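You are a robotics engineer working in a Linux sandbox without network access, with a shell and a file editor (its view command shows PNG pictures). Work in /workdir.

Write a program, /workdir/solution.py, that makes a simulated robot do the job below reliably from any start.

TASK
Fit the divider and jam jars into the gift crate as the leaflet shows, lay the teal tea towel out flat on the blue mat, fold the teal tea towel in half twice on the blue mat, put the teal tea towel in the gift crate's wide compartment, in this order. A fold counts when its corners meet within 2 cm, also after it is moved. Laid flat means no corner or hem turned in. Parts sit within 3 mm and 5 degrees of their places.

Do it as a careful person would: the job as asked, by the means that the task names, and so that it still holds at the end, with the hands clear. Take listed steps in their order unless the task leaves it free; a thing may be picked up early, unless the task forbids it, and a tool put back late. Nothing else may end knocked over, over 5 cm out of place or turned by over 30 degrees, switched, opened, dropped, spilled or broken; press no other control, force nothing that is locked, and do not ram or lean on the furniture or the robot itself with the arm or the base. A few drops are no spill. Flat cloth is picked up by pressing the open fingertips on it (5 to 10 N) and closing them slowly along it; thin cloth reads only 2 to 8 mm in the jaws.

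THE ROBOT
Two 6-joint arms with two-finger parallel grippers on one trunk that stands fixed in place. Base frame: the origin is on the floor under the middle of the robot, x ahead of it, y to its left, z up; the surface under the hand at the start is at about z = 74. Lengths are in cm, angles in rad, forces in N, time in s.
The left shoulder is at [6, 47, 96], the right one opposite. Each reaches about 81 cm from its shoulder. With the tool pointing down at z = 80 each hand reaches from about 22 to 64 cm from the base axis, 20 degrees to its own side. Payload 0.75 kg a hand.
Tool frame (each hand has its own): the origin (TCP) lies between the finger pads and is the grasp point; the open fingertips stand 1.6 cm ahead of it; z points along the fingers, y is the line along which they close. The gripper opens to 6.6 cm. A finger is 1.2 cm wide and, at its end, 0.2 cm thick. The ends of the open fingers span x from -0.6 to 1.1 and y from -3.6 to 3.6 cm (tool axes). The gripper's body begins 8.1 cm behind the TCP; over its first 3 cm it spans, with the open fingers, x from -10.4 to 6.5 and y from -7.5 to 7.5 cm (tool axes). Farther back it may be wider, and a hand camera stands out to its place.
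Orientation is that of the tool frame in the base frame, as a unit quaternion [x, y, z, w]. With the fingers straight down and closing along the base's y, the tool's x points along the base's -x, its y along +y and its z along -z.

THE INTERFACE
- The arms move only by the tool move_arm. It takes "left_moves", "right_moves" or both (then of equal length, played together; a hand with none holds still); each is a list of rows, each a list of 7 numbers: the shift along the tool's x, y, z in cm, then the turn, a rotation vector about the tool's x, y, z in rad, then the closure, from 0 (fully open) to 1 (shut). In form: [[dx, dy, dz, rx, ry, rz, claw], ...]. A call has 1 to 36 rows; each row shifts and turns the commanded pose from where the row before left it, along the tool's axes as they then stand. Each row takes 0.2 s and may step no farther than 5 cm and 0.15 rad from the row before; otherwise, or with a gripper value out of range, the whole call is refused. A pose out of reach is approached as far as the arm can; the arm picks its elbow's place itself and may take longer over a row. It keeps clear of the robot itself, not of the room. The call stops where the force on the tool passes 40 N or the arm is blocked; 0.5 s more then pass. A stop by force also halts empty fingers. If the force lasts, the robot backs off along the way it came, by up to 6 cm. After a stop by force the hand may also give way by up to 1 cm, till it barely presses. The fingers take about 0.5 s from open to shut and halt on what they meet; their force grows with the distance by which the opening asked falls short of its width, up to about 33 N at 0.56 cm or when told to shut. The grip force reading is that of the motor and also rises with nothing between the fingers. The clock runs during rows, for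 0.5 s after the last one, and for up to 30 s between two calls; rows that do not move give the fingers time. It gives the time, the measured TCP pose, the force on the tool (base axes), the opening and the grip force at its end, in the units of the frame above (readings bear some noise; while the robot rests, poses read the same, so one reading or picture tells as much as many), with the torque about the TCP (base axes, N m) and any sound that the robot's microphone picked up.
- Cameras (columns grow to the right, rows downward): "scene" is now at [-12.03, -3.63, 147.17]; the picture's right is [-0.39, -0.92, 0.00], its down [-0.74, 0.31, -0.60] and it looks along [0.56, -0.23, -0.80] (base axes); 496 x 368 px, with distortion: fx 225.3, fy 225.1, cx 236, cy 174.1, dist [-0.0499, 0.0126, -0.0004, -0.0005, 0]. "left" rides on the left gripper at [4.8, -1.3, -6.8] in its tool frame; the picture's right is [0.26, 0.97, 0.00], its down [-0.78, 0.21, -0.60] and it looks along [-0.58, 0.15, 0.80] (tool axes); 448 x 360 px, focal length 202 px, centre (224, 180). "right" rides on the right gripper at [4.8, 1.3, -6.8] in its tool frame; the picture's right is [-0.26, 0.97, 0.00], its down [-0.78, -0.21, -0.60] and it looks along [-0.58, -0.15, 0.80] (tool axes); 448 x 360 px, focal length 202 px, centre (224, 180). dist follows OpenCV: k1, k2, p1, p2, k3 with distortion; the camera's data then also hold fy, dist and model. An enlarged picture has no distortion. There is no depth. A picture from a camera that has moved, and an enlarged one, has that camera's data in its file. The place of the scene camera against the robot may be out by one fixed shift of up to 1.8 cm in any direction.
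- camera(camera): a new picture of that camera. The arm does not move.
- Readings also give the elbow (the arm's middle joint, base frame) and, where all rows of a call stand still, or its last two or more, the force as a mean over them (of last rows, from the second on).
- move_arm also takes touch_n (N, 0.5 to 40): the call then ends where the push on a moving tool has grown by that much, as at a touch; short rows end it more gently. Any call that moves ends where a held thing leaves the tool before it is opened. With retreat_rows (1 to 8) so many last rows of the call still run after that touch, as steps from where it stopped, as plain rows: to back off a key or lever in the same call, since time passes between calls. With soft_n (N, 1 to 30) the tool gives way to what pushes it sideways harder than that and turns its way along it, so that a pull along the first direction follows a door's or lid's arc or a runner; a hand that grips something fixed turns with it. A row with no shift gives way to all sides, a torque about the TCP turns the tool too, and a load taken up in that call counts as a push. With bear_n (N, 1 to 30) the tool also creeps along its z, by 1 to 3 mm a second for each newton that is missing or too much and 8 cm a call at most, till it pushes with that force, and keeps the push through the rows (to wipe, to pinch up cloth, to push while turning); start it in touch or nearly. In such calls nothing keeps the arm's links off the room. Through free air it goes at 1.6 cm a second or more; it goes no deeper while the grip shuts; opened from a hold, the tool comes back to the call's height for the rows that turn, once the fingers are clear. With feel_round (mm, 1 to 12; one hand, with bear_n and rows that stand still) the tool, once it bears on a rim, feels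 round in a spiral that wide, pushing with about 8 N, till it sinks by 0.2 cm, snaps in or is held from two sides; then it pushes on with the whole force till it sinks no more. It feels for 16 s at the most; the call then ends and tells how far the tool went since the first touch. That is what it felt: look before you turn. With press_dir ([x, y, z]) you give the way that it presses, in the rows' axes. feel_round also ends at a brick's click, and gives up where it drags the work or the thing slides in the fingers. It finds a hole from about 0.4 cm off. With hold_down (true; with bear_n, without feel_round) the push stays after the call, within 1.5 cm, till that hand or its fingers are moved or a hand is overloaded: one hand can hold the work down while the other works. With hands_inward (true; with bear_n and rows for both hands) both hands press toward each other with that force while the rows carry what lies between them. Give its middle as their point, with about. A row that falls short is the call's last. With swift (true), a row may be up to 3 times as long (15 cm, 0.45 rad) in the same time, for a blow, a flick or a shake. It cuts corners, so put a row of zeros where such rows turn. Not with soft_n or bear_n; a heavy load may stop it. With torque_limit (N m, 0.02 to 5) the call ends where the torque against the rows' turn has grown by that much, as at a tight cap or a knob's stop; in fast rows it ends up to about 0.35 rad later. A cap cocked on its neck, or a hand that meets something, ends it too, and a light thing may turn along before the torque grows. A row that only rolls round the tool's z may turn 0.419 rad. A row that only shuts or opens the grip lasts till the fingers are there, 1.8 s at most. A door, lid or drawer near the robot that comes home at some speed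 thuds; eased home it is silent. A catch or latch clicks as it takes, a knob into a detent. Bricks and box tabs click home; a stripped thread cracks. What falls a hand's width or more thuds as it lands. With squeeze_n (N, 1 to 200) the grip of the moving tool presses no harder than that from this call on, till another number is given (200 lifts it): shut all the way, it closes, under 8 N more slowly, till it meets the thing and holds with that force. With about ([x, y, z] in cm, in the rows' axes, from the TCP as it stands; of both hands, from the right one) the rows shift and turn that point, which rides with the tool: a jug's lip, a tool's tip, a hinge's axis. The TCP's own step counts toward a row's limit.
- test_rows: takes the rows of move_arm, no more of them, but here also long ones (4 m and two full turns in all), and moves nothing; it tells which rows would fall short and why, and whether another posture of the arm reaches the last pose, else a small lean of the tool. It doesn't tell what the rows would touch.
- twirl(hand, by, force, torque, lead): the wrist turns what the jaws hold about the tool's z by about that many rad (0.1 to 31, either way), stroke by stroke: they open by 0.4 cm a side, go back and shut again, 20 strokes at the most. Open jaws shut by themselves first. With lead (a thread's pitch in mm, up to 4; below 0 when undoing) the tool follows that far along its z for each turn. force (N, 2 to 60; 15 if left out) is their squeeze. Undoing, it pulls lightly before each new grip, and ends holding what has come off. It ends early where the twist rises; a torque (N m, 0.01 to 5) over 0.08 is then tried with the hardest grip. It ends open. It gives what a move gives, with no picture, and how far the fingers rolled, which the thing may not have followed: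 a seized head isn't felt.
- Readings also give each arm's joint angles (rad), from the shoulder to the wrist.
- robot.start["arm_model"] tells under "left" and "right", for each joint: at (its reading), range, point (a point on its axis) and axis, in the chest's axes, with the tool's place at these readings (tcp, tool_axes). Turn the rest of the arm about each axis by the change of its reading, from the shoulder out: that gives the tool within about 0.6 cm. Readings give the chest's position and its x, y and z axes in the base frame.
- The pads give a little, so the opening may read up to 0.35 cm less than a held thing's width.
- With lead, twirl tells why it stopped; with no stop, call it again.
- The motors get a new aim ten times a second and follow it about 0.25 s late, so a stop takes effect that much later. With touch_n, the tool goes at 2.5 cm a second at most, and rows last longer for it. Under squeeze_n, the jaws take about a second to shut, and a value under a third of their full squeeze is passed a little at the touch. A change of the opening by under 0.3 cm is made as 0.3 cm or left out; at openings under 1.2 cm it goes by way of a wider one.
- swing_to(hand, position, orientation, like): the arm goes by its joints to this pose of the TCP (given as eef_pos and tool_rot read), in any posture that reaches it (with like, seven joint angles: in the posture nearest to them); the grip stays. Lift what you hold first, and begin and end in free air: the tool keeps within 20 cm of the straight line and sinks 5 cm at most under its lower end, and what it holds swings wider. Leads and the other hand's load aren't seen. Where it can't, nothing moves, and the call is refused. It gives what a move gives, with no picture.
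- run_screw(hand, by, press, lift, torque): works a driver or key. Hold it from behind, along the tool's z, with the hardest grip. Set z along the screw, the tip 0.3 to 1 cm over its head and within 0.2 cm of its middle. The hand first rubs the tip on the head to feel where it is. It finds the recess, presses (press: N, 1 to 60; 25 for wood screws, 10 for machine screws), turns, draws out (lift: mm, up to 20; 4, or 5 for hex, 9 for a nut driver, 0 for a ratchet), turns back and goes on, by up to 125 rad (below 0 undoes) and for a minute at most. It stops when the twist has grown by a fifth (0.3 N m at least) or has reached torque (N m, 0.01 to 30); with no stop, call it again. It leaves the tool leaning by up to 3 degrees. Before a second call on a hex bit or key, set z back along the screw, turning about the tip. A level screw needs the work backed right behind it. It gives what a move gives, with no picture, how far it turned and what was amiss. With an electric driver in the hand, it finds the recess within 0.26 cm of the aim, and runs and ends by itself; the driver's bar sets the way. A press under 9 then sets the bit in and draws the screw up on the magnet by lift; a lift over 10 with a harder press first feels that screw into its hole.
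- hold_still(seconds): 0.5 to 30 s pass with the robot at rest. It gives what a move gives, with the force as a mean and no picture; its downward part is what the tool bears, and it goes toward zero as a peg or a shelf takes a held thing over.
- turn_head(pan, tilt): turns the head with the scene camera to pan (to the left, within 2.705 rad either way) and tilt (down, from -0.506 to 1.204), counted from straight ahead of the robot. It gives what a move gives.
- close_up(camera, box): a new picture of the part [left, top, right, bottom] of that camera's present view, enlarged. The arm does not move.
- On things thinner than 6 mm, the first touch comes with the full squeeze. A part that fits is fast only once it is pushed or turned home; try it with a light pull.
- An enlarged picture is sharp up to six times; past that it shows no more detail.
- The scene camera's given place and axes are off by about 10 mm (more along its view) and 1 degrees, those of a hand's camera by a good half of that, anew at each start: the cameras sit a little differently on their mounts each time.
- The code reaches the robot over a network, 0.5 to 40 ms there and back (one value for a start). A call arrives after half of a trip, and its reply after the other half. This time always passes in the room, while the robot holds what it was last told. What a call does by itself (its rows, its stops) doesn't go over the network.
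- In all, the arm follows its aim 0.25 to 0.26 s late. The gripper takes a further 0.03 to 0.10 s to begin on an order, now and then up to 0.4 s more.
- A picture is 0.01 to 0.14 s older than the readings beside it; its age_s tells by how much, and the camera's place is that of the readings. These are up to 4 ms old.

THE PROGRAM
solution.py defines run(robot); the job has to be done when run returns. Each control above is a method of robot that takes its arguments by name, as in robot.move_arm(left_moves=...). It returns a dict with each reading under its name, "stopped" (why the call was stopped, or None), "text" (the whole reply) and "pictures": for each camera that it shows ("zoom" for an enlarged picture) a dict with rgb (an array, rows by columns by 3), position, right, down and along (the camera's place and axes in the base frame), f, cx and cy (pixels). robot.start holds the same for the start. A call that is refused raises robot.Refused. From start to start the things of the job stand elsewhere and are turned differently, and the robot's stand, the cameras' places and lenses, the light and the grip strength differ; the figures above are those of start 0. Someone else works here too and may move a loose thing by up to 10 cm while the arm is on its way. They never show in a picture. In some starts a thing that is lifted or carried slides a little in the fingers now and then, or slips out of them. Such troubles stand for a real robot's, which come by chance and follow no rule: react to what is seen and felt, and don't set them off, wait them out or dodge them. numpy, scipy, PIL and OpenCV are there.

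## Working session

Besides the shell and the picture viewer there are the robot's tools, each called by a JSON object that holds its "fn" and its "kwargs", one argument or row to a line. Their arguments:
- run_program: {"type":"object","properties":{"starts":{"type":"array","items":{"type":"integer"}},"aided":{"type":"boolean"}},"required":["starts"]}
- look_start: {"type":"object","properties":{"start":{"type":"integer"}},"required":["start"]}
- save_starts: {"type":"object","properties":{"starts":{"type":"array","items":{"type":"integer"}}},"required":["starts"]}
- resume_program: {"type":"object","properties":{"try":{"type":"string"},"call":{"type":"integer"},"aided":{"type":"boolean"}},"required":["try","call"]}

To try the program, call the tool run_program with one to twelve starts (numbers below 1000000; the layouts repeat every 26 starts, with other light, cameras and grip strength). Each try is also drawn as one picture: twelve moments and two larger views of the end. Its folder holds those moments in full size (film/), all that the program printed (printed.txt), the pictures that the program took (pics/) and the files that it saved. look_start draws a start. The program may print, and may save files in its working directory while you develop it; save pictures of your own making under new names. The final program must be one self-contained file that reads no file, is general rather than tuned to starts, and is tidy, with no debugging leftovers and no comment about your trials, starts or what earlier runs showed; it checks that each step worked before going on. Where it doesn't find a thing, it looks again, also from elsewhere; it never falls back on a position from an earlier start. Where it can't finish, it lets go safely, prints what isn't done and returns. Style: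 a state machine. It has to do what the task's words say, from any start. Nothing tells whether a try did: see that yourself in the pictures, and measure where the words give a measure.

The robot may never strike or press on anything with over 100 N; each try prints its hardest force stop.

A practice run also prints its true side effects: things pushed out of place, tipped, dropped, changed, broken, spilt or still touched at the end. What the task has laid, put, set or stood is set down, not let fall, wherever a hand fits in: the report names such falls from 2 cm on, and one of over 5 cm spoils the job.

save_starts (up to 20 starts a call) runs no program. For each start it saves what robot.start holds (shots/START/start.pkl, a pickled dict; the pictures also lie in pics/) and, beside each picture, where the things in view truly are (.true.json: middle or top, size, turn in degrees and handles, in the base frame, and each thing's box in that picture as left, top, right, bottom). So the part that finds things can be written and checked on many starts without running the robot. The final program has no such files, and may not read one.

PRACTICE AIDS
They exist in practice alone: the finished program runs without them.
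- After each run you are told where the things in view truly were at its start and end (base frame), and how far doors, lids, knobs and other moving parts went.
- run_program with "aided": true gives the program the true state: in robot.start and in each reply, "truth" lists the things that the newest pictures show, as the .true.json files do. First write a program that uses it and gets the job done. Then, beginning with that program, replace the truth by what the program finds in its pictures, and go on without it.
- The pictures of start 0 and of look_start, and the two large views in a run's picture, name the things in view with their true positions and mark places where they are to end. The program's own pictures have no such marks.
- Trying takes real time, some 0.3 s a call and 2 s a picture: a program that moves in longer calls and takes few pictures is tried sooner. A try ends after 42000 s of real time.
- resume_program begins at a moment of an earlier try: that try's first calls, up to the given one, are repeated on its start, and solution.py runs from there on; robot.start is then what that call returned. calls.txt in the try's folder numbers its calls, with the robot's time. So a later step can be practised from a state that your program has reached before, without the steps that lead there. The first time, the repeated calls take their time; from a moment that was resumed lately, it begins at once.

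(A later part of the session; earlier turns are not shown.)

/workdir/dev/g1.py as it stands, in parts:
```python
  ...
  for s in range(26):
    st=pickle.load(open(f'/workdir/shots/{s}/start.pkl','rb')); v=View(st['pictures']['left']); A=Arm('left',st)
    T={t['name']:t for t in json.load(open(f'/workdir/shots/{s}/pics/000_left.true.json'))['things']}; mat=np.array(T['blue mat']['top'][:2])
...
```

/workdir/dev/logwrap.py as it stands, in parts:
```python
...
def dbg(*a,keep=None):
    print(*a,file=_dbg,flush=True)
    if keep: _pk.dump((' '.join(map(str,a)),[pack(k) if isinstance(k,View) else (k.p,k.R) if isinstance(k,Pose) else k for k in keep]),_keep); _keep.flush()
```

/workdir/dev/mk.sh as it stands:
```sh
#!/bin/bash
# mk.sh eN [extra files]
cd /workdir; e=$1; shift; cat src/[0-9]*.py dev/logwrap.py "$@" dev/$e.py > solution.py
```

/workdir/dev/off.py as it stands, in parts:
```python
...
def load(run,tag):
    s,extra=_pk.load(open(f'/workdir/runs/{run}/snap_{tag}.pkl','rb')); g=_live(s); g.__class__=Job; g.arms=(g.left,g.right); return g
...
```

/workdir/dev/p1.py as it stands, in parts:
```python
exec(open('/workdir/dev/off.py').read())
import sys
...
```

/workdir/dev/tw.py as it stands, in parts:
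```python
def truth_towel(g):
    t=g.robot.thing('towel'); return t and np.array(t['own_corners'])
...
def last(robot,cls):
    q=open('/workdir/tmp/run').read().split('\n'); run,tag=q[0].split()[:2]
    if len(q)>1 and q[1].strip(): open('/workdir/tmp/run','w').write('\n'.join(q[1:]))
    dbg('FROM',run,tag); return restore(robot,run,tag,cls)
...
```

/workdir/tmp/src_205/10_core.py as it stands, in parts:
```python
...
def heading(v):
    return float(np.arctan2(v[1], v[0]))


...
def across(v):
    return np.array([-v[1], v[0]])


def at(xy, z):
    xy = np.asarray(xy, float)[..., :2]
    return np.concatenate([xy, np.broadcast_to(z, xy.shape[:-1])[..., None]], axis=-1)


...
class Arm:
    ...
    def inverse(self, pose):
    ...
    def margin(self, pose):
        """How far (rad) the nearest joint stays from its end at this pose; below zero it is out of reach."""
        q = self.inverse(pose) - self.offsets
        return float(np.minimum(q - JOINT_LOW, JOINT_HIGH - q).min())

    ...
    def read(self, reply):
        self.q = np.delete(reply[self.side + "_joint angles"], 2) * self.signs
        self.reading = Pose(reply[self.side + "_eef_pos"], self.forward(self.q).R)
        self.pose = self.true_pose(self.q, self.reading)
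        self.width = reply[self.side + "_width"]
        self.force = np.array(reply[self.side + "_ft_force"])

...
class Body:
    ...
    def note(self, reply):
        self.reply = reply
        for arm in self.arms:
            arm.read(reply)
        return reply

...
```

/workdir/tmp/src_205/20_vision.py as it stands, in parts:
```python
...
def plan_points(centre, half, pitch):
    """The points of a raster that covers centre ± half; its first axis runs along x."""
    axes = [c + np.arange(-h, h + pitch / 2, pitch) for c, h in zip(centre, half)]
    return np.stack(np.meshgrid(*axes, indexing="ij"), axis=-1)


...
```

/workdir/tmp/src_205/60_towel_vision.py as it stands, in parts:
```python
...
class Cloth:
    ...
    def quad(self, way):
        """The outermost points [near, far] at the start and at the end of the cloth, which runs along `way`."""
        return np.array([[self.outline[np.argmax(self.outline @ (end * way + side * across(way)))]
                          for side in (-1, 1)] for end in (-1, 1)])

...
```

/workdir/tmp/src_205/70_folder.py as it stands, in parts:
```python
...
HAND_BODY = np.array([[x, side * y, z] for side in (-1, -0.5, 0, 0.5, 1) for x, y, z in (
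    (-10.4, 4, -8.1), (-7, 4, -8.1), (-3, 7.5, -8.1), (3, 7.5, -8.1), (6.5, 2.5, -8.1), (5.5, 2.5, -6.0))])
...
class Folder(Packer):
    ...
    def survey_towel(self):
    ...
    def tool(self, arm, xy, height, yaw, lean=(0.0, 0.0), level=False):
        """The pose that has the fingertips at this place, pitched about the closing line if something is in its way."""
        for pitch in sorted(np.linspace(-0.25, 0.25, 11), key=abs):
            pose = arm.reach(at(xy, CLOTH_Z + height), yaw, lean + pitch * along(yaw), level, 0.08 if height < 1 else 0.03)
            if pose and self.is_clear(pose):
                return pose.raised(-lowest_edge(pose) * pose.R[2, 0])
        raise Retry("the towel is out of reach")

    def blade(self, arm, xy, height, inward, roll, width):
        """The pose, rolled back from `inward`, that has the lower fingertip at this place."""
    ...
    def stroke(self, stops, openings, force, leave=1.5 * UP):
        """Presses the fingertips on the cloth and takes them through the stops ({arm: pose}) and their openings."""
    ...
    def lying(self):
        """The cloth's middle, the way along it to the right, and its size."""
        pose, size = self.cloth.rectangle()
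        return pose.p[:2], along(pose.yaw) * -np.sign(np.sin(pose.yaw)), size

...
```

{"fn": "run_program", "kwargs": {
  "starts": [21,4]
}}

```text
start 21: the program ran to its end; ended at 833 s after 411 calls; force stops 0; side effects: none; picture: runs/206_start21/film.png
truly, at the start (base frame, cm): crate divider middle [43.0, -38.0, 77.0], turned -90.0 degrees; strawberry jam jar middle [47.5, -49.8, 78.0], turned -90.0 degrees; quince jam jar middle [51.8, -43.3, 78.0], turned -90.0 degrees; gooseberry jam jar middle [38.5, -49.8, 78.0], turned -90.0 degrees; rhubarb jam jar middle [34.2, -43.3, 78.0], turned -90.0 degrees; blackberry jam jar middle [43.0, -43.3, 78.0], turned -90.0 degrees; teal tea towel middle [45.4, 29.4, 75.5], its own corners [[58.3, 16.5, 74.1], [66.2, 31.7, 74.1], [26.4, 24.9, 74.1], [36.3, 16.7, 74.1]], 37% lying open; blue mat top [45.0, 3.0, 74.0], turned -90.0 degrees; gift crate's wide compartment top [43.0, -44.1, 74.6], turned -90.0 degrees; gift crate middle [43.0, -40.5, 76.1], turned -90.0 degrees
truly, at the end (base frame, cm): crate divider middle [42.8, -32.5, 77.0], turned -90.0 degrees; strawberry jam jar middle [32.3, -29.2, 78.0], turned -90.0 degrees; quince jam jar middle [37.7, -29.1, 78.0], turned -90.0 degrees; gooseberry jam jar middle [42.9, -29.1, 78.0], turned -90.0 degrees; rhubarb jam jar middle [48.3, -29.1, 78.0], turned -90.0 degrees; blackberry jam jar middle [53.6, -28.9, 78.0], turned -90.0 degrees; teal tea towel middle [43.1, -44.6, 75.2], its own corners [[55.8, -50.3, 74.8], [54.6, -51.0, 75.1], [54.6, -49.8, 74.7], [54.7, -49.9, 74.9]], 25% lying open; blue mat top [45.0, 3.0, 74.0], turned -90.0 degrees; gift crate's wide compartment top [43.0, -43.8, 74.6], turned -90.0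 degrees; gift crate middle [43.0, -40.2, 76.1], turned -90.0 degrees
second_fold: the fingers missed a layer of the towel
second_fold: the towel is not in the fingers
Done.

start 4: the program ran to its end; ended at 525 s after 313 calls; force stops 0; side effects: none; picture: runs/206_start4/film.png
truly, at the start (base frame, cm): crate divider middle [43.0, -48.0, 77.0], turned -90.0 degrees; strawberry jam jar middle [47.5, -59.8, 78.0], turned -90.0 degrees; quince jam jar middle [51.8, -53.3, 78.0], turned -90.0 degrees; gooseberry jam jar middle [38.5, -59.8, 78.0], turned -90.0 degrees; rhubarb jam jar middle [34.2, -53.3, 78.0], turned -90.0 degrees; blackberry jam jar middle [43.0, -53.3, 78.0], turned -90.0 degrees; teal tea towel middle [46.3, 22.7, 75.5], its own corners [[56.2, 7.4, 74.1], [67.2, 20.7, 74.1], [26.8, 22.4, 74.1], [35.0, 12.3, 74.1]], 37% lying open; blue mat top [45.0, -7.0, 74.0], turned -90.0 degrees; gift crate's wide compartment top [43.0, -54.1, 74.6], turned -90.0 degrees; gift crate middle [43.0, -50.5, 76.1], turned -90.0 degrees
truly, at the end (base frame, cm): crate divider middle [42.8, -42.7, 77.0], turned -90.0 degrees; strawberry jam jar middle [32.4, -39.2, 78.0], turned -90.0 degrees; quince jam jar middle [37.5, -39.2, 78.0], turned -90.0 degrees; gooseberry jam jar middle [42.8, -39.0, 78.0], turned -90.0 degrees; rhubarb jam jar middle [48.3, -39.1, 78.0], turned -90.0 degrees; blackberry jam jar middle [53.4, -39.1, 78.0], turned -90.0 degrees; teal tea towel middle [43.0, -53.4, 75.1], its own corners [[32.3, -46.4, 75.2], [31.7, -46.6, 75.0], [31.6, -46.2, 74.8], [31.7, -46.2, 74.7]], 26% lying open; blue mat top [45.0, -7.0, 74.0], turned -90.0 degrees; gift crate's wide compartment top [43.0, -53.7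, 74.6], turned -90.0 degrees; gift crate middle [43.0, -50.2, 76.1], turned -90.0 degrees
place_jars: a part slipped out of the fingers
Done.
```

```bash
cd /workdir && cat dev/u3.py; cat > dev/u4.py <<'E'
def rel(g,tag):
    g.survey_towel(); c=truth_towel(g); o=np.argsort(-c[:,2]); dbg('REL',tag,c[3].round(1),(c-c[3]*[1,1,0]-[0,0,74]).round(1).tolist())
def run(robot):
    A=open('/workdir/tmp/run').readline().split()[2:]
    g,_=last(robot,Job); g.note(robot.start); rel(g,'before')
    for a in A:
        inx,iny,sx,sy,force=eval(a)
        way=g.lying()[1]; corner=g.cloth.quad(way)[1,0]; arm=g.right
        spot=corner+inx*across(way)-iny*way; shift=-sx*across(way)+sy*way
        g.stroke([{arm:g.tool(arm,spot+t*shift,0,heading(spot-arm.shoulder[:2]),level=True)} for t in np.linspace(0,1,14)],[1.5]*14,force)
        rel(g,a)
E
bash dev/mk.sh u4 dev/tw.py; printf '189_start1 286 2.5,3.5,0,1.5,2 2.5,3,-1,0,2\n189_start14 355 2.5,4.5,0,2,2 2.5,3,0,1,2\n' > tmp/run
```

```text
def run(robot):
    g,_=last(robot,Job); g.note(robot.start)
    g.survey_towel(); _,first,second=g.corner_pairs()[0]; dbg(first.p,second.p)
    plans=g.lay_plans(first,second,g.free_place(),1)
    for p in plans: dbg([(round(x.cost,2),round(x.yaw,2),x.bite) for x,_,_ in p]); g.has_room(p)
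    (a,la,_),(b,lb,_)=plans[0]
    A,B=g.held_corner(a,a.tip,0,0),g.held_corner(b,b.tip,0,0)
    dbg(A.p,Rotation.from_matrix(A.R).as_quat(),B.p,Rotation.from_matrix(B.R).as_quat())
    B2=B.shifted(at(-2*b.inward,0.9)); R,L=a.arm,b.arm
    dbg('plain');g.would_meet([{R:A.raised(9)},{R:A.raised(1.5)},{L:B2.raised(9)},{L:B2}])
    dbg('plain+up');g.would_meet([{R:A.raised(9)},{R:A.raised(1.5)},{L:B2.raised(9)},{L:B2},{L:B2.raised(15)}])
    dbg('plain+up+away');g.would_meet([{R:A.raised(9)},{R:A.raised(1.5)},{L:B2.raised(9)},{L:B2},{L:B2.raised(15)},{R:A.shifted([0,-25,3])}])
    dbg('coarse');g.would_meet([{R:A.raised(9)},{R:A.raised(1.5)},{L:B2.raised(9)}]+[{L:B2}]*8)
    g.go(R,A.raised(9),A.raised(1.5),opening=0); dbg('there',R.reading.p)
    g.would_meet([{L:B2.raised(9)},{L:B2}])
    g.would_meet([{L:B2.raised(9)}]+[{L:B2}]*10)
    g.go(L,B2.raised(9),B2,opening=4,free=False); dbg(L.reading.p,L.pose.p,B2.p)
```

{"fn": "resume_program", "kwargs": {
  "try": "189_start1",
  "call": 286,
  "aided": true
}}

```text
start 1: the program ran to its end; ended at 461 s after 23 calls; force stops 0; side effects: none; picture: runs/207_start1/film.png
truly, at the start (base frame, cm): crate divider middle [37.8, -46.5, 77.0], turned -14.0 degrees; strawberry jam jar middle [50.3, -44.9, 78.0], turned -14.0 degrees; quince jam jar middle [45.0, -39.2, 78.0], turned -14.0 degrees; gooseberry jam jar middle [48.2, -53.7, 78.0], turned -14.0 degrees; rhubarb jam jar middle [40.8, -56.3, 78.0], turned -14.0 degrees; blackberry jam jar middle [42.9, -47.8, 78.0], turned -14.0 degrees; teal tea towel middle [44.0, 20.8, 75.5], its own corners [[54.7, 6.0, 74.1], [65.0, 19.7, 74.1], [24.6, 19.6, 74.1], [32.3, 9.9, 74.1]], 37% lying open; blue mat top [45.0, -7.0, 74.0], turned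 -90.0 degrees; gift crate's wide compartment top [43.7, -47.9, 74.6], turned -14.0 degrees; gift crate middle [40.2, -47.1, 76.1], turned -14.0 degrees
truly, at the end (base frame, cm): crate divider middle [32.7, -45.4, 77.0], turned -13.0 degrees; strawberry jam jar middle [26.8, -54.8, 78.0], turned -14.0 degrees; quince jam jar middle [27.9, -49.5, 78.0], turned -14.0 degrees; gooseberry jam jar middle [29.0, -44.6, 78.0], turned -13.0 degrees; rhubarb jam jar middle [30.3, -39.3, 78.0], turned -14.0 degrees; blackberry jam jar middle [31.7, -34.1, 78.0], turned -14.0 degrees; teal tea towel middle [36.6, 6.4, 74.3], its own corners [[28.2, -3.3, 74.6], [29.2, -4.8, 74.9], [29.2, -4.4, 74.3], [29.1, -4.9, 74.1]], 27% lying open; blue mat top [45.0, -7.0, 74.0], turned -90.0 degrees; gift crate's wide compartment top [43.5, -47.9, 74.6], turned -13.0 degrees; gift crate middle [40.0, -47.1, 76.1], turned -13.0 degrees
```

{"fn": "resume_program", "kwargs": {
  "try": "189_start14",
  "call": 355,
  "aided": true
}}

```text
start 14: the program ran to its end; ended at 593 s after 23 calls; force stops 0; side effects: none; picture: runs/208_start14/film.png
truly, at the start (base frame, cm): crate divider middle [44.6, -43.8, 77.0], turned -80.0 degrees; strawberry jam jar middle [51.0, -54.7, 78.0], turned -80.0 degrees; quince jam jar middle [54.1, -47.6, 78.0], turned -80.0 degrees; gooseberry jam jar middle [42.1, -56.2, 78.0], turned -80.0 degrees; rhubarb jam jar middle [36.8, -50.5, 78.0], turned -80.0 degrees; blackberry jam jar middle [45.5, -49.1, 78.0], turned -80.0 degrees; teal tea towel middle [41.7, 20.7, 75.5], its own corners [[52.9, 6.2, 74.1], [62.7, 20.2, 74.1], [22.3, 18.9, 74.1], [30.9, 9.3, 74.1]], 37% lying open; blue mat top [45.0, -7.0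, 74.0], turned -90.0 degrees; gift crate's wide compartment top [45.6, -49.8, 74.6], turned -80.0 degrees; gift crate middle [45.0, -46.3, 76.1], turned -80.0 degrees
truly, at the end (base frame, cm): crate divider middle [43.6, -38.7, 77.0], turned -80.0 degrees; strawberry jam jar middle [32.7, -36.7, 78.0], turned -80.0 degrees; quince jam jar middle [38.0, -35.9, 78.0], turned -81.0 degrees; gooseberry jam jar middle [43.2, -35.1, 78.0], turned -81.0 degrees; rhubarb jam jar middle [48.5, -34.2, 78.0], turned -80.0 degrees; blackberry jam jar middle [53.5, -33.4, 78.0], turned -80.0 degrees; teal tea towel middle [34.8, 6.3, 74.4], its own corners [[27.3, -3.6, 74.5], [27.8, -5.5, 74.4], [27.5, -4.8, 74.3], [27.4, -5.1, 74.1]], 27% lying open; blue mat top [45.0, -7.0, 74.0], turned -90.0 degrees; gift crate's wide compartment top [45.5, -49.6, 74.6], turned -80.0 degrees; gift crate middle [45.0, -46.1, 76.1], turned -80.0 degrees
```

```bash
cd /workdir && grep -h "REL\|pinch" runs/20[78]*/dbg.txt; cat dev/tv.py dev/hv.py
```

```text
REL before [28.5 -3.7 74.1] [[-0.9, 1.8, 0.5], [0.2, 0.1, 0.8], [0.1, 0.6, 0.3], [0.0, 0.0, 0.1]]
pinch right 1.5 [-0.07  1.24  0.45] lean 0.00
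REL 2.5,3.5,0,1.5,2 [28.5 -4.9 74.1] [[-0.9, 1.6, 0.6], [0.2, 0.1, 0.9], [0.1, 0.6, 0.3], [0.0, 0.0, 0.1]]
pinch right 1.5 [-0.42  0.25  0.5 ] lean 0.00
REL 2.5,3,-1,0,2 [29.1 -4.9 74.1] [[-0.9, 1.6, 0.6], [0.1, 0.1, 0.9], [0.1, 0.5, 0.3], [0.0, 0.0, 0.1]]
REL before [27.3 -2.8 74.1] [[0.2, 2.4, 1.0], [0.3, -0.4, 0.4], [0.2, 0.3, 0.3], [0.0, 0.0, 0.1]]
pinch right 1.52 [-0.    1.08  0.53] lean 0.00
REL 2.5,4.5,0,2,2 [27.4 -4.4 74.1] [[0.3, 1.6, 0.6], [0.4, -0.3, 0.4], [0.1, 0.3, 0.3], [0.0, 0.0, 0.1]]
pinch right 1.52 [0.02 0.46 0.46] lean 0.00
REL 2.5,3,0,1,2 [27.4 -5.1 74.1] [[-0.1, 1.5, 0.5], [0.4, -0.4, 0.4], [0.1, 0.3, 0.3], [0.0, 0.0, 0.1]]
"""tv.py RUNPREFIX [cols] [scale]: plan views kept by see()"""
exec(open('/workdir/dev/rp.py').read())
ims=[]
for run in sorted(glob.glob('/workdir/runs/'+sys.argv[1]+'_*'*('start' not in sys.argv[1])),key=lambda r:int(r.split('start')[1].split('_')[0])):
    for tag,k in kept(run):
        if 'rect' not in tag: continue
        top,p0,out,oc=k; px=lambda p:((np.array(p)[...,:2]-p0)/.15)[...,::-1]
        im=dots(top,px(out),(255,0,0),0)
        if oc is not None:
            for c,col in zip(oc,((255,0,0),(255,255,0),(0,255,0),(255,0,255))): im=dots(im,px(c),col,2)
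        im=np.ascontiguousarray(im[::-1,::-1]); cv2.putText(im,run.split('start')[1],(3,14),0,.5,(0,0,0),2); ims.append(im)
if len(sys.argv)>4: ims=eval('ims[%s]'%sys.argv[4])
sheet(ims,int(sys.argv[2]) if len(sys.argv)>2 else 4,float(sys.argv[3]) if len(sys.argv)>3 else .8)
"""hv.py RUNPREFIX [cols] [scale] [slice]: pictures kept by dbg_hand"""
exec(open('/workdir/dev/rp.py').read())
ims=[]
for run in sorted(glob.glob('/workdir/runs/%s'%(sys.argv[1]+'*'*('start' not in sys.argv[1])))):
    row=[]
    for tag,k in kept(run):
        if 'hand' not in tag: continue
        im=np.ascontiguousarray(np.hstack(k)); cv2.putText(im,run.split('start')[1]+' %d'%len(row)+tag[6:],(3,14),0,.5,(0,0,255),2); row.append(im)
    ims+=eval('row[%s]'%sys.argv[4]) if len(sys.argv)>4 else row
sheet(ims,int(sys.argv[2]) if len(sys.argv)>2 else 3,float(sys.argv[3]) if len(sys.argv)>3 else .7)
```

```bash
cd /workdir && python3 dev/tv.py '20[78]' 3 1.6 && cp tmp/m.png tmp/m1.png && python3 dev/hs2.py 2>&1 | tail -1; cat dev/hs.py dev/hs2.py
```

```text
ValueError: not enough values to unpack (expected 4, got 0)
"""hs.py STATE TAGREGEX cols scale RUN...: hand views with that tag after the state's entry"""
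import sys,pickle,re,cv2,numpy as np
state,rx,cols,sc=sys.argv[1:5]; cols=int(cols); sc=float(sc); ims=[]
for run in sys.argv[5:]:
    st=[]; cur=''
    for l in open(f'/workdir/runs/{run}/dbg.txt'):
        if l.startswith('STATE'): cur=l.split()[1]
        if l.startswith('  hand'): st.append(cur)
    f=open(f'/workdir/runs/{run}/keep.pkl','rb'); n=0
    while True:
        try: tag,k=pickle.load(f)
        except EOFError: break
        if tag.startswith('  hand'):
            if re.match(state,st[n]) and re.search(rx,tag):
                im=cv2.resize(np.hstack(k),None,fx=sc,fy=sc,interpolation=cv2.INTER_AREA); cv2.putText(im,run.split('start')[1]+tag[6:],(2,13),0,.5,(255,0,0),2); ims.append(im)
            n+=1
while len(ims)%cols: ims.append(0*ims[0])
cv2.imwrite('/workdir/tmp/m.png',np.vstack([np.hstack(ims[i:i+cols]) for i in range(0,len(ims),cols)])[...,::-1])
"""hs2.py STATE INDEX(es) cols scale RUN...: n-th hand view after the state's entry"""
import sys,pickle,re,cv2,numpy as np
state,idx,cols,sc=sys.argv[1:5]; cols=int(cols); sc=float(sc); ims=[]; idx=eval('['+idx+']')
for run in sys.argv[5:]:
    st=[]; cur=''; c=0
    for l in open(f'/workdir/runs/{run}/dbg.txt'):
        if l.startswith('STATE'): cur=l.split()[1]; c=0
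        if l.startswith('  hand'): st.append((cur,c)); c+=1
    f=open(f'/workdir/runs/{run}/keep.pkl','rb'); n=0
    while True:
        try: tag,k=pickle.load(f)
        except EOFError: break
        if tag.startswith('  hand'):
            if re.match(state,st[n][0]) and st[n][1] in idx:
                im=cv2.resize(np.hstack(k),None,fx=sc,fy=sc,interpolation=cv2.INTER_AREA); cv2.putText(im,run.replace('_start','/')+tag[6:],(2,13),0,.5,(255,0,0),2); ims.append(im)
            n+=1
while len(ims)%cols: ims.append(0*ims[0])
cv2.imwrite('/workdir/tmp/m.png',np.vstack([np.hstack(ims[i:i+cols]) for i in range(0,len(ims),cols)])[...,::-1])
```

View /workdir/tmp/m1.png

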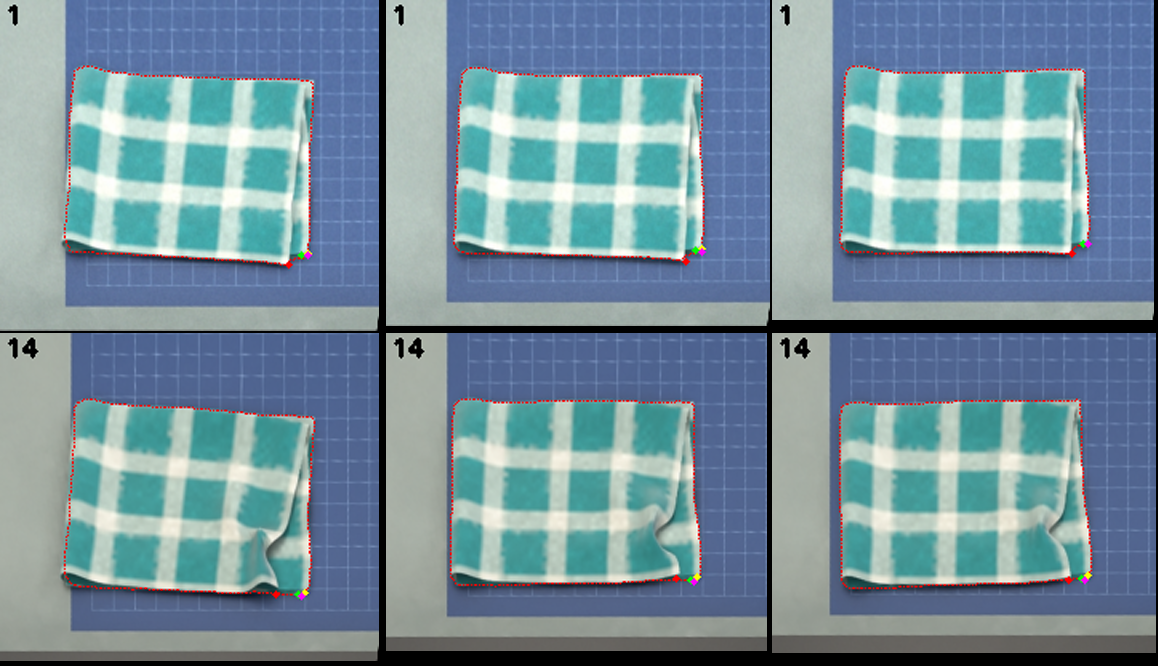

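```bash
cd /workdir && python3 dev/hs2.py second_fold 1,2,3,4 2 0.9 189_start1 189_start24
```

```text
(no output)
```

View /workdir/tmp/m.png

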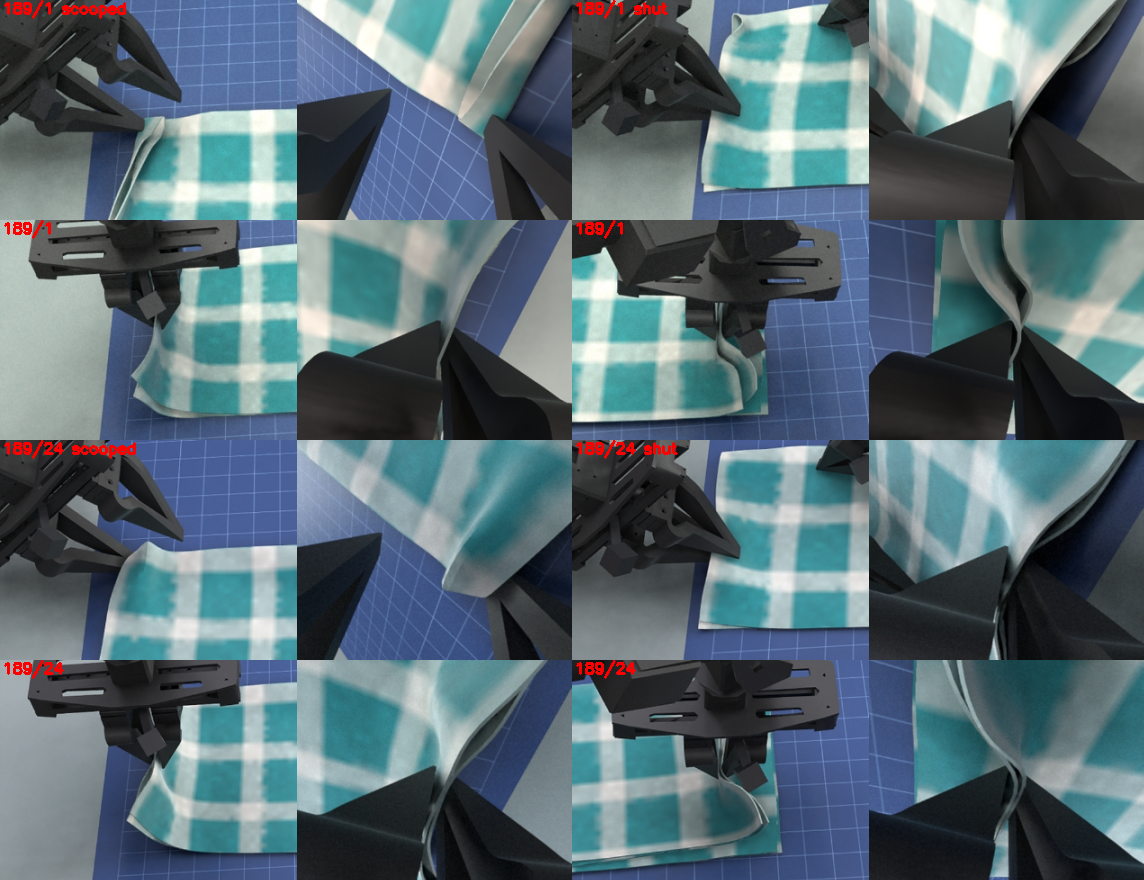

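```bash
cd /workdir; python3 dev/hs2.py second_fold 1,2,3,4 2 0.8 189_start10 189_start18 && cp tmp/m.png tmp/m1.png; python3 dev/hs2.py second_fold 1,2,3,4 3 0.65 189_start14
```

```text
(no output)
```

View /workdir/tmp/m1.png

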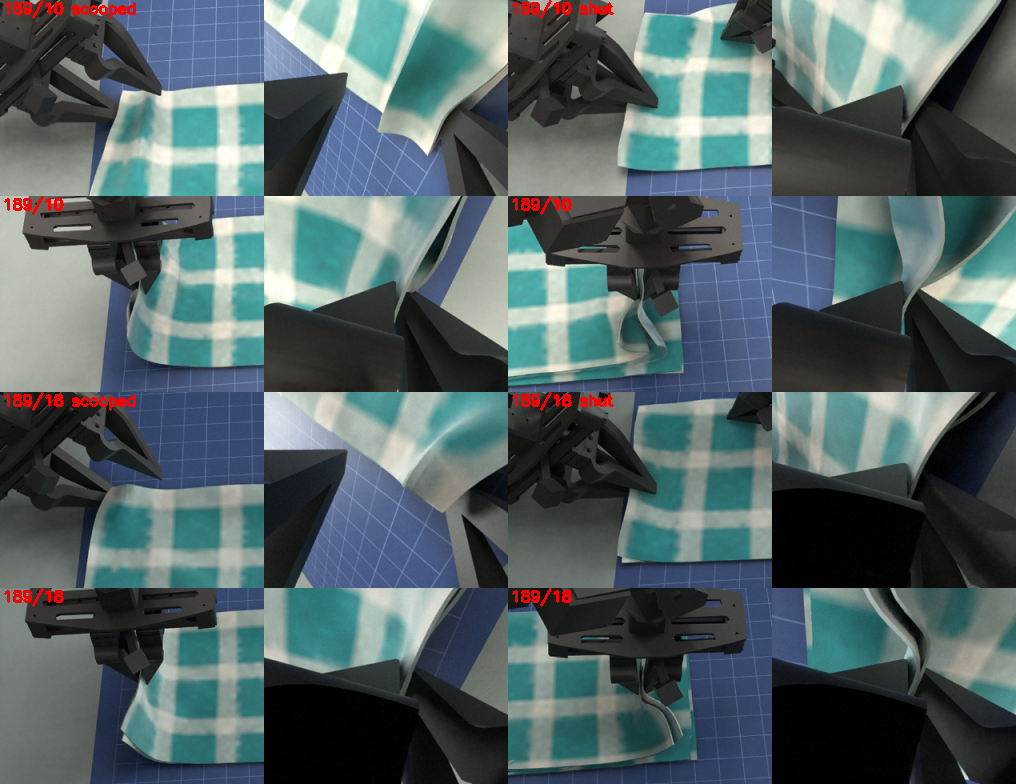

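View /workdir/tmp/m.png

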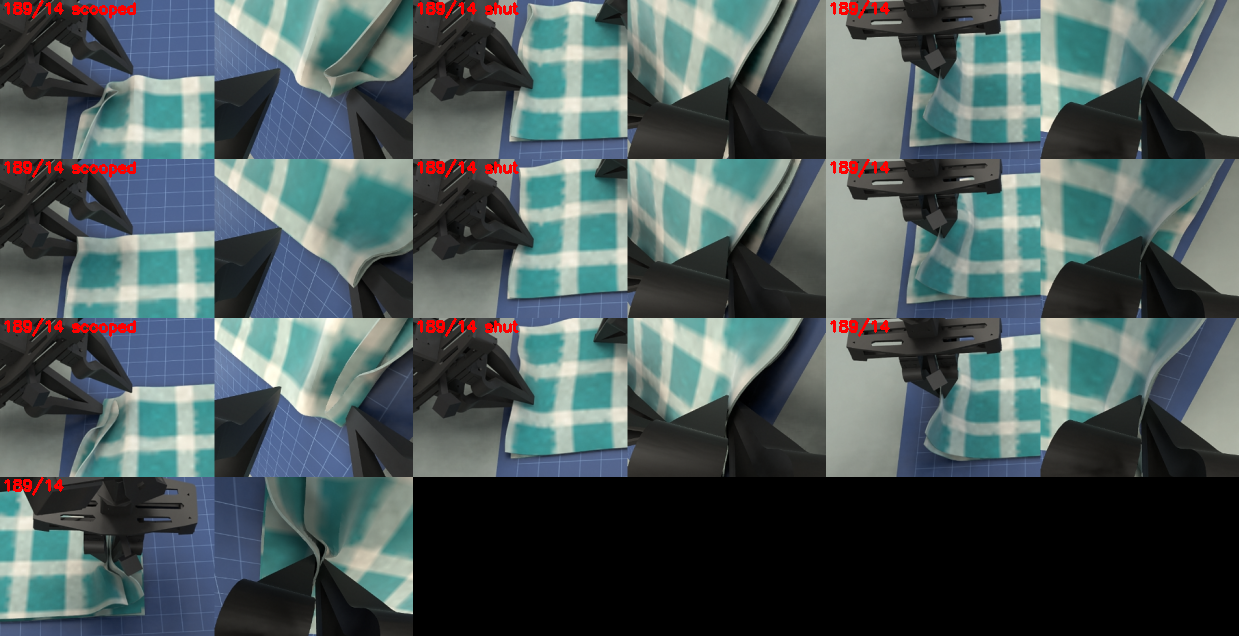

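```bash
cd /workdir && cat src/20_vision.py | sed -n 1,110p; ls runs/206_start21/pics | head -5; ls shots | tr '\n' ' '; cat dev/off.py
```

```text
# ---------------------------------------------------------------- pictures

class View:
    """A picture without distortion and the pose of the camera that took it (axes: right, down, along)."""

    def __init__(self, picture, pose=None):
        self.rgb = picture["rgb"].astype(np.float32)
        self.f, self.centre = picture["f"], np.array([picture["cx"], picture["cy"]], float)
        axes = np.array([picture["right"], picture["down"], picture["along"]], float).T
        self.given = Pose(picture["position"], Rotation.from_matrix(axes).as_matrix())
        self.pose = pose or self.given
        self.clear = np.ones(self.rgb.shape[:2], np.float32)

    def project(self, points, pose=None):
        p = (pose or self.pose).inv()(points)
        return self.centre + self.f * p[..., :2] / np.maximum(p[..., 2:], 0.1)

    def rays(self, pixels):
        """Directions in the camera's own axes."""
        p = (np.asarray(pixels, float) - self.centre) / self.f
        return np.concatenate([p, np.ones_like(p[..., :1])], axis=-1)

    def onto(self, pixels, z=TABLE_Z, pose=None):
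        """Where these pixels lie on the level plane at height z."""
        pose = pose or self.pose
        d = self.rays(pixels) @ pose.R.T
        return pose.p[:2] + d[..., :2] * (z - pose.p[2]) / np.minimum(d[..., 2:], -0.02)

    def sample(self, image, pixels):
        pixels = np.asarray(pixels, np.float32)
        flat = pixels.reshape(-1, pixels.shape[-2] if pixels.ndim > 2 else 1, 2)
        values = cv2.remap(image, flat[..., 0], flat[..., 1], cv2.INTER_LINEAR)
        return values.reshape(pixels.shape[:-1] + image.shape[2:])

    def hide(self, points):
        """Marks as hidden what the convex body with these corners covers."""
        depth = self.pose.inv()(points)[:, 2] - 0.5
        cuts = [a + (b - a) * da / (da - db) for a, da in zip(points, depth) for b, db in zip(points, depth) if da > 0 > db]
        if depth.max() > 0:
            corners = self.project(np.array([*points[depth > 0], *cuts]))
            cv2.fillConvexPoly(self.clear, cv2.convexHull(corners.astype(np.int32)), 0)

    def sees(self, pixels):
        return self.sample(self.clear, pixels) > 0.99


def plan_points(centre, half, pitch):
    """The points of a raster that covers centre ± half; its first axis runs along x."""
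    axes = [c + np.arange(-h, h + pitch / 2, pitch) for c, h in zip(centre, half)]
    return np.stack(np.meshgrid(*axes, indexing="ij"), axis=-1)


def disc(radius):
    return cv2.getStructuringElement(cv2.MORPH_ELLIPSE, (2 * int(radius) + 1,) * 2)


def opened(mask, radius):
    return cv2.morphologyEx(mask.astype(np.uint8), cv2.MORPH_OPEN, disc(radius)) > 0


def closed(mask, radius):
    return cv2.morphologyEx(mask.astype(np.uint8), cv2.MORPH_CLOSE, disc(radius)) > 0


# ---------------------------------------------------------------- the mat, whose grid calibrates cameras and arms

MAT_HALF = np.array([21.0, 26.0])
GRID = 2.0


def is_blue(rgb):
    r, g, b = np.moveaxis(cv2.GaussianBlur(rgb, (0, 0), 1.5), -1, 0)
    return (b - g > 0.13 * b) & (b > 60) & (g > 0.98 * r)


def is_pale(rgb):
    return (np.ptp(rgb, axis=-1) < 0.25 * rgb.max(axis=-1)) & (rgb[..., 1] > 90)


def find_mat(view):
    """The mat's middle: the place where its outline holds the most blue and the least bare table."""
    pitch = 0.5
    points = plan_points((45.0, 0.0), MAT_HALF + 25, pitch)
    top = view.sample(view.rgb, view.project(at(points, TABLE_Z)))
    blue = is_blue(top)
    votes = blue.astype(np.float32) - opened(is_pale(top) & ~blue, 1.5 / pitch)
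    score = cv2.boxFilter(votes, -1, tuple((2 * MAT_HALF[::-1] / pitch + 1).astype(int)),
                          borderType=cv2.BORDER_CONSTANT)
    return points[np.unravel_index(score.argmax(), score.shape)] if score.max() > 0.15 else None


def mat_cell(views, mat):
    """The shift by whole grid cells that puts the mat's outline where these views show it."""
    normals = np.repeat([[1, 0], [-1, 0], [0, 1], [0, -1]], 50, axis=0)
    outline = mat + MAT_HALF * (normals + np.abs(normals[:, ::-1]) * np.tile(np.linspace(-1, 1, 50), 4)[:, None])
    shifts = plan_points((0, 0), (4 * GRID,) * 2, GRID).reshape(-1, 2)
    score = np.zeros(len(shifts))
    for view in views:
        blue, pale = (mask.astype(np.float32) for mask in (is_blue(view.rgb), is_pale(view.rgb)))
        inner, outer = (view.project(at(outline + shifts[:, None] + d * normals, TABLE_Z)) for d in (-0.8, 0.8))
        score += np.sum(view.sample(blue, inner) * view.sample(pale, outer) - view.sample(blue, outer), axis=1)
    return shifts[score.argmax()]


def grid_points(view, mat):
    """Pixels on the mat's lines, the axis (0 or 1) that each one fixes, and a pixel's size along that axis."""
    blue = ndimage.binary_erosion(closed(is_blue(view.rgb), 3), iterations=3)
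    grey = view.rgb[..., 0] + view.rgb[..., 1]
000_left.json
000_left.png
000_right.json
000_right.png
000_scene.json
0 1 10 1000 104 11 12 13 14 15 16 17 18 19 2 20 2001 209 21 22 23 24 25 26 27 28 29 3 30 3002 31 314 4 4003 419 5 50004 524 6 60005 629 7 700006 8 800007 9 """offline: exec this, then g=load(run,tag)"""
import os,glob
os.makedirs('/workdir/tmp/off',exist_ok=True); os.chdir('/workdir/tmp/off')
exec(''.join(open(f).read() for f in sorted(glob.glob('/workdir/src/[0-9]*.py'))+['/workdir/dev/logwrap.py','/workdir/dev/tw.py']))
def load(run,tag):
    s,extra=_pk.load(open(f'/workdir/runs/{run}/snap_{tag}.pkl','rb')); g=_live(s); g.__class__=Job; g.arms=(g.left,g.right); return g
def keeps(f):
    with open(f,'rb') as h:
        while True:
            try: yield _pk.load(h)
            except EOFError: return
def unpack(d):
    v=View(d); v.clear=d['clear'].astype(np.float32); return v
```

```bash
cd /workdir && python3 - <<'E'
exec(open('/workdir/dev/off.py').read())
import json
ims=[]
for s in (0,1,2,7,16,20,21,209,524,4003,60005,800007):
    st=_pk.load(open(f'/workdir/shots/{s}/start.pkl','rb')); p=st['pictures']['scene']
    K=np.array([[p.get('fx',p['f']),0,p['cx']],[0,p['fy'],p['cy']],[0,0,1.]])
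    P=plan_points((45,15),(35,50),.4); R=np.array([p['right'],p['down'],p['along']]); c=(at(P,74)-p['position'])@R.T
    px=cv2.projectPoints(c.reshape(-1,3),np.zeros(3),np.zeros(3),K,np.array(p['dist'],float))[0].reshape(*P.shape).astype(np.float32)
    im=np.ascontiguousarray(cv2.remap(p['rgb'],px[...,0],px[...,1],1)[::-1,::-1]); cv2.putText(im,str(s),(2,13),0,.5,(255,0,0),2)
    im[::4,int((65-38)/.4)]=(255,0,0); ims.append(im)
cv2.imwrite('/workdir/tmp/m.png',np.vstack([np.hstack(ims[i:i+4]) for i in range(0,12,4)])[...,::-1])
print([t['name'] for t in json.load(open('/workdir/shots/0/pics/000_scene.true.json'))])
E
ls runs/206_start21/pics | grep scene
```

```text
000_scene.json
000_scene.png
004_scene.json
004_scene.pngTraceback (most recent call last):
  File "<stdin>", line 12, in <module>
TypeError: string indices must be integers, not 'str'
```

View /workdir/tmp/m.png

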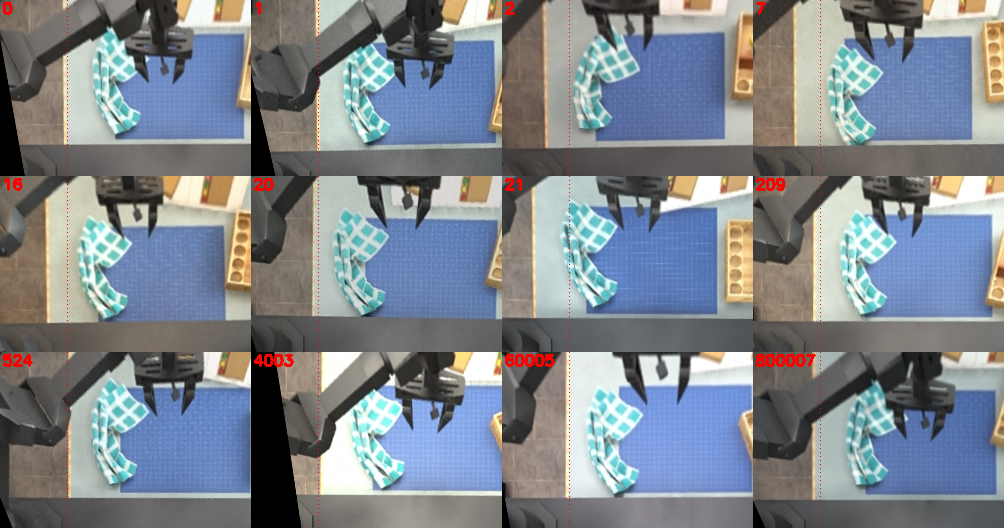

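```bash
cd /workdir && python3 - <<'E'
exec(open('/workdir/dev/off.py').read())
g=load('189_start1',247); a=g.left
for y in (41,51,55):
  for roll in (.8,1.1,1.4,1.6):
    try: p=g.blade(a,np.array([34.,y]),-1,np.array([0,-1.]),roll,4.5); print(y,roll,a.inverse(p),round(a.margin(p),2),p.R[:,2],p(HAND_BODY)[:,0].min().round(1))
    except Retry as e: print(y,roll,e)
E
python3 - <<'E'
import cv2
im=cv2.imread('/workdir/runs/206_start21/pics/004_scene.png'); cv2.imwrite('/workdir/tmp/m.png',cv2.resize(im,None,fx=1.6,fy=1.6))
E
```

```text
41 0.8 [ 0.27  0.54  2.33 -1.08  0.9   1.24] 0.64 [ 0.   -0.72 -0.7 ] 27.5
41 1.1 [ 0.41  0.73  2.22 -1.08  1.18  1.39] 0.45 [ 0.   -0.89 -0.45] 27.5
41 1.4 [ 0.49  0.94  2.08 -1.07  1.45  1.47] 0.24 [ 0.   -0.99 -0.17] 27.5
41 1.6 [ 0.51  1.09  1.98 -1.06  1.64  1.51] 0.09 [ 0.   -1.    0.03] 27.5
51 0.8 [ 0.57  0.59  2.17 -0.77  1.04  1.2 ] 0.59 [ 0.   -0.72 -0.7 ] 27.5
51 1.1 [ 0.68  0.78  2.02 -0.8   1.32  1.3 ] 0.4 [ 0.   -0.89 -0.45] 27.5
51 1.4 [ 0.73  0.98  1.86 -0.82  1.6   1.35] 0.2 [ 0.   -0.99 -0.17] 27.5
51 1.6 [ 0.75  1.12  1.75 -0.85  1.78  1.37] 0.06 [ 0.   -1.    0.03] 27.5
55 0.8 [ 0.67  0.62  2.08 -0.68  1.11  1.19] 0.56 [ 0.   -0.72 -0.7 ] 27.5
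55 1.1 [ 0.76  0.81  1.92 -0.72  1.4   1.27] 0.37 [ 0.   -0.89 -0.45] 27.5
55 1.4 [ 0.81  1.01  1.75 -0.76  1.68  1.31] 0.17 [ 0.   -0.99 -0.17] 27.5
55 1.6 [ 0.84  1.14  1.67 -0.82  1.83  1.33] 0.04 [ 0.06 -1.    0.03] 26.9
```

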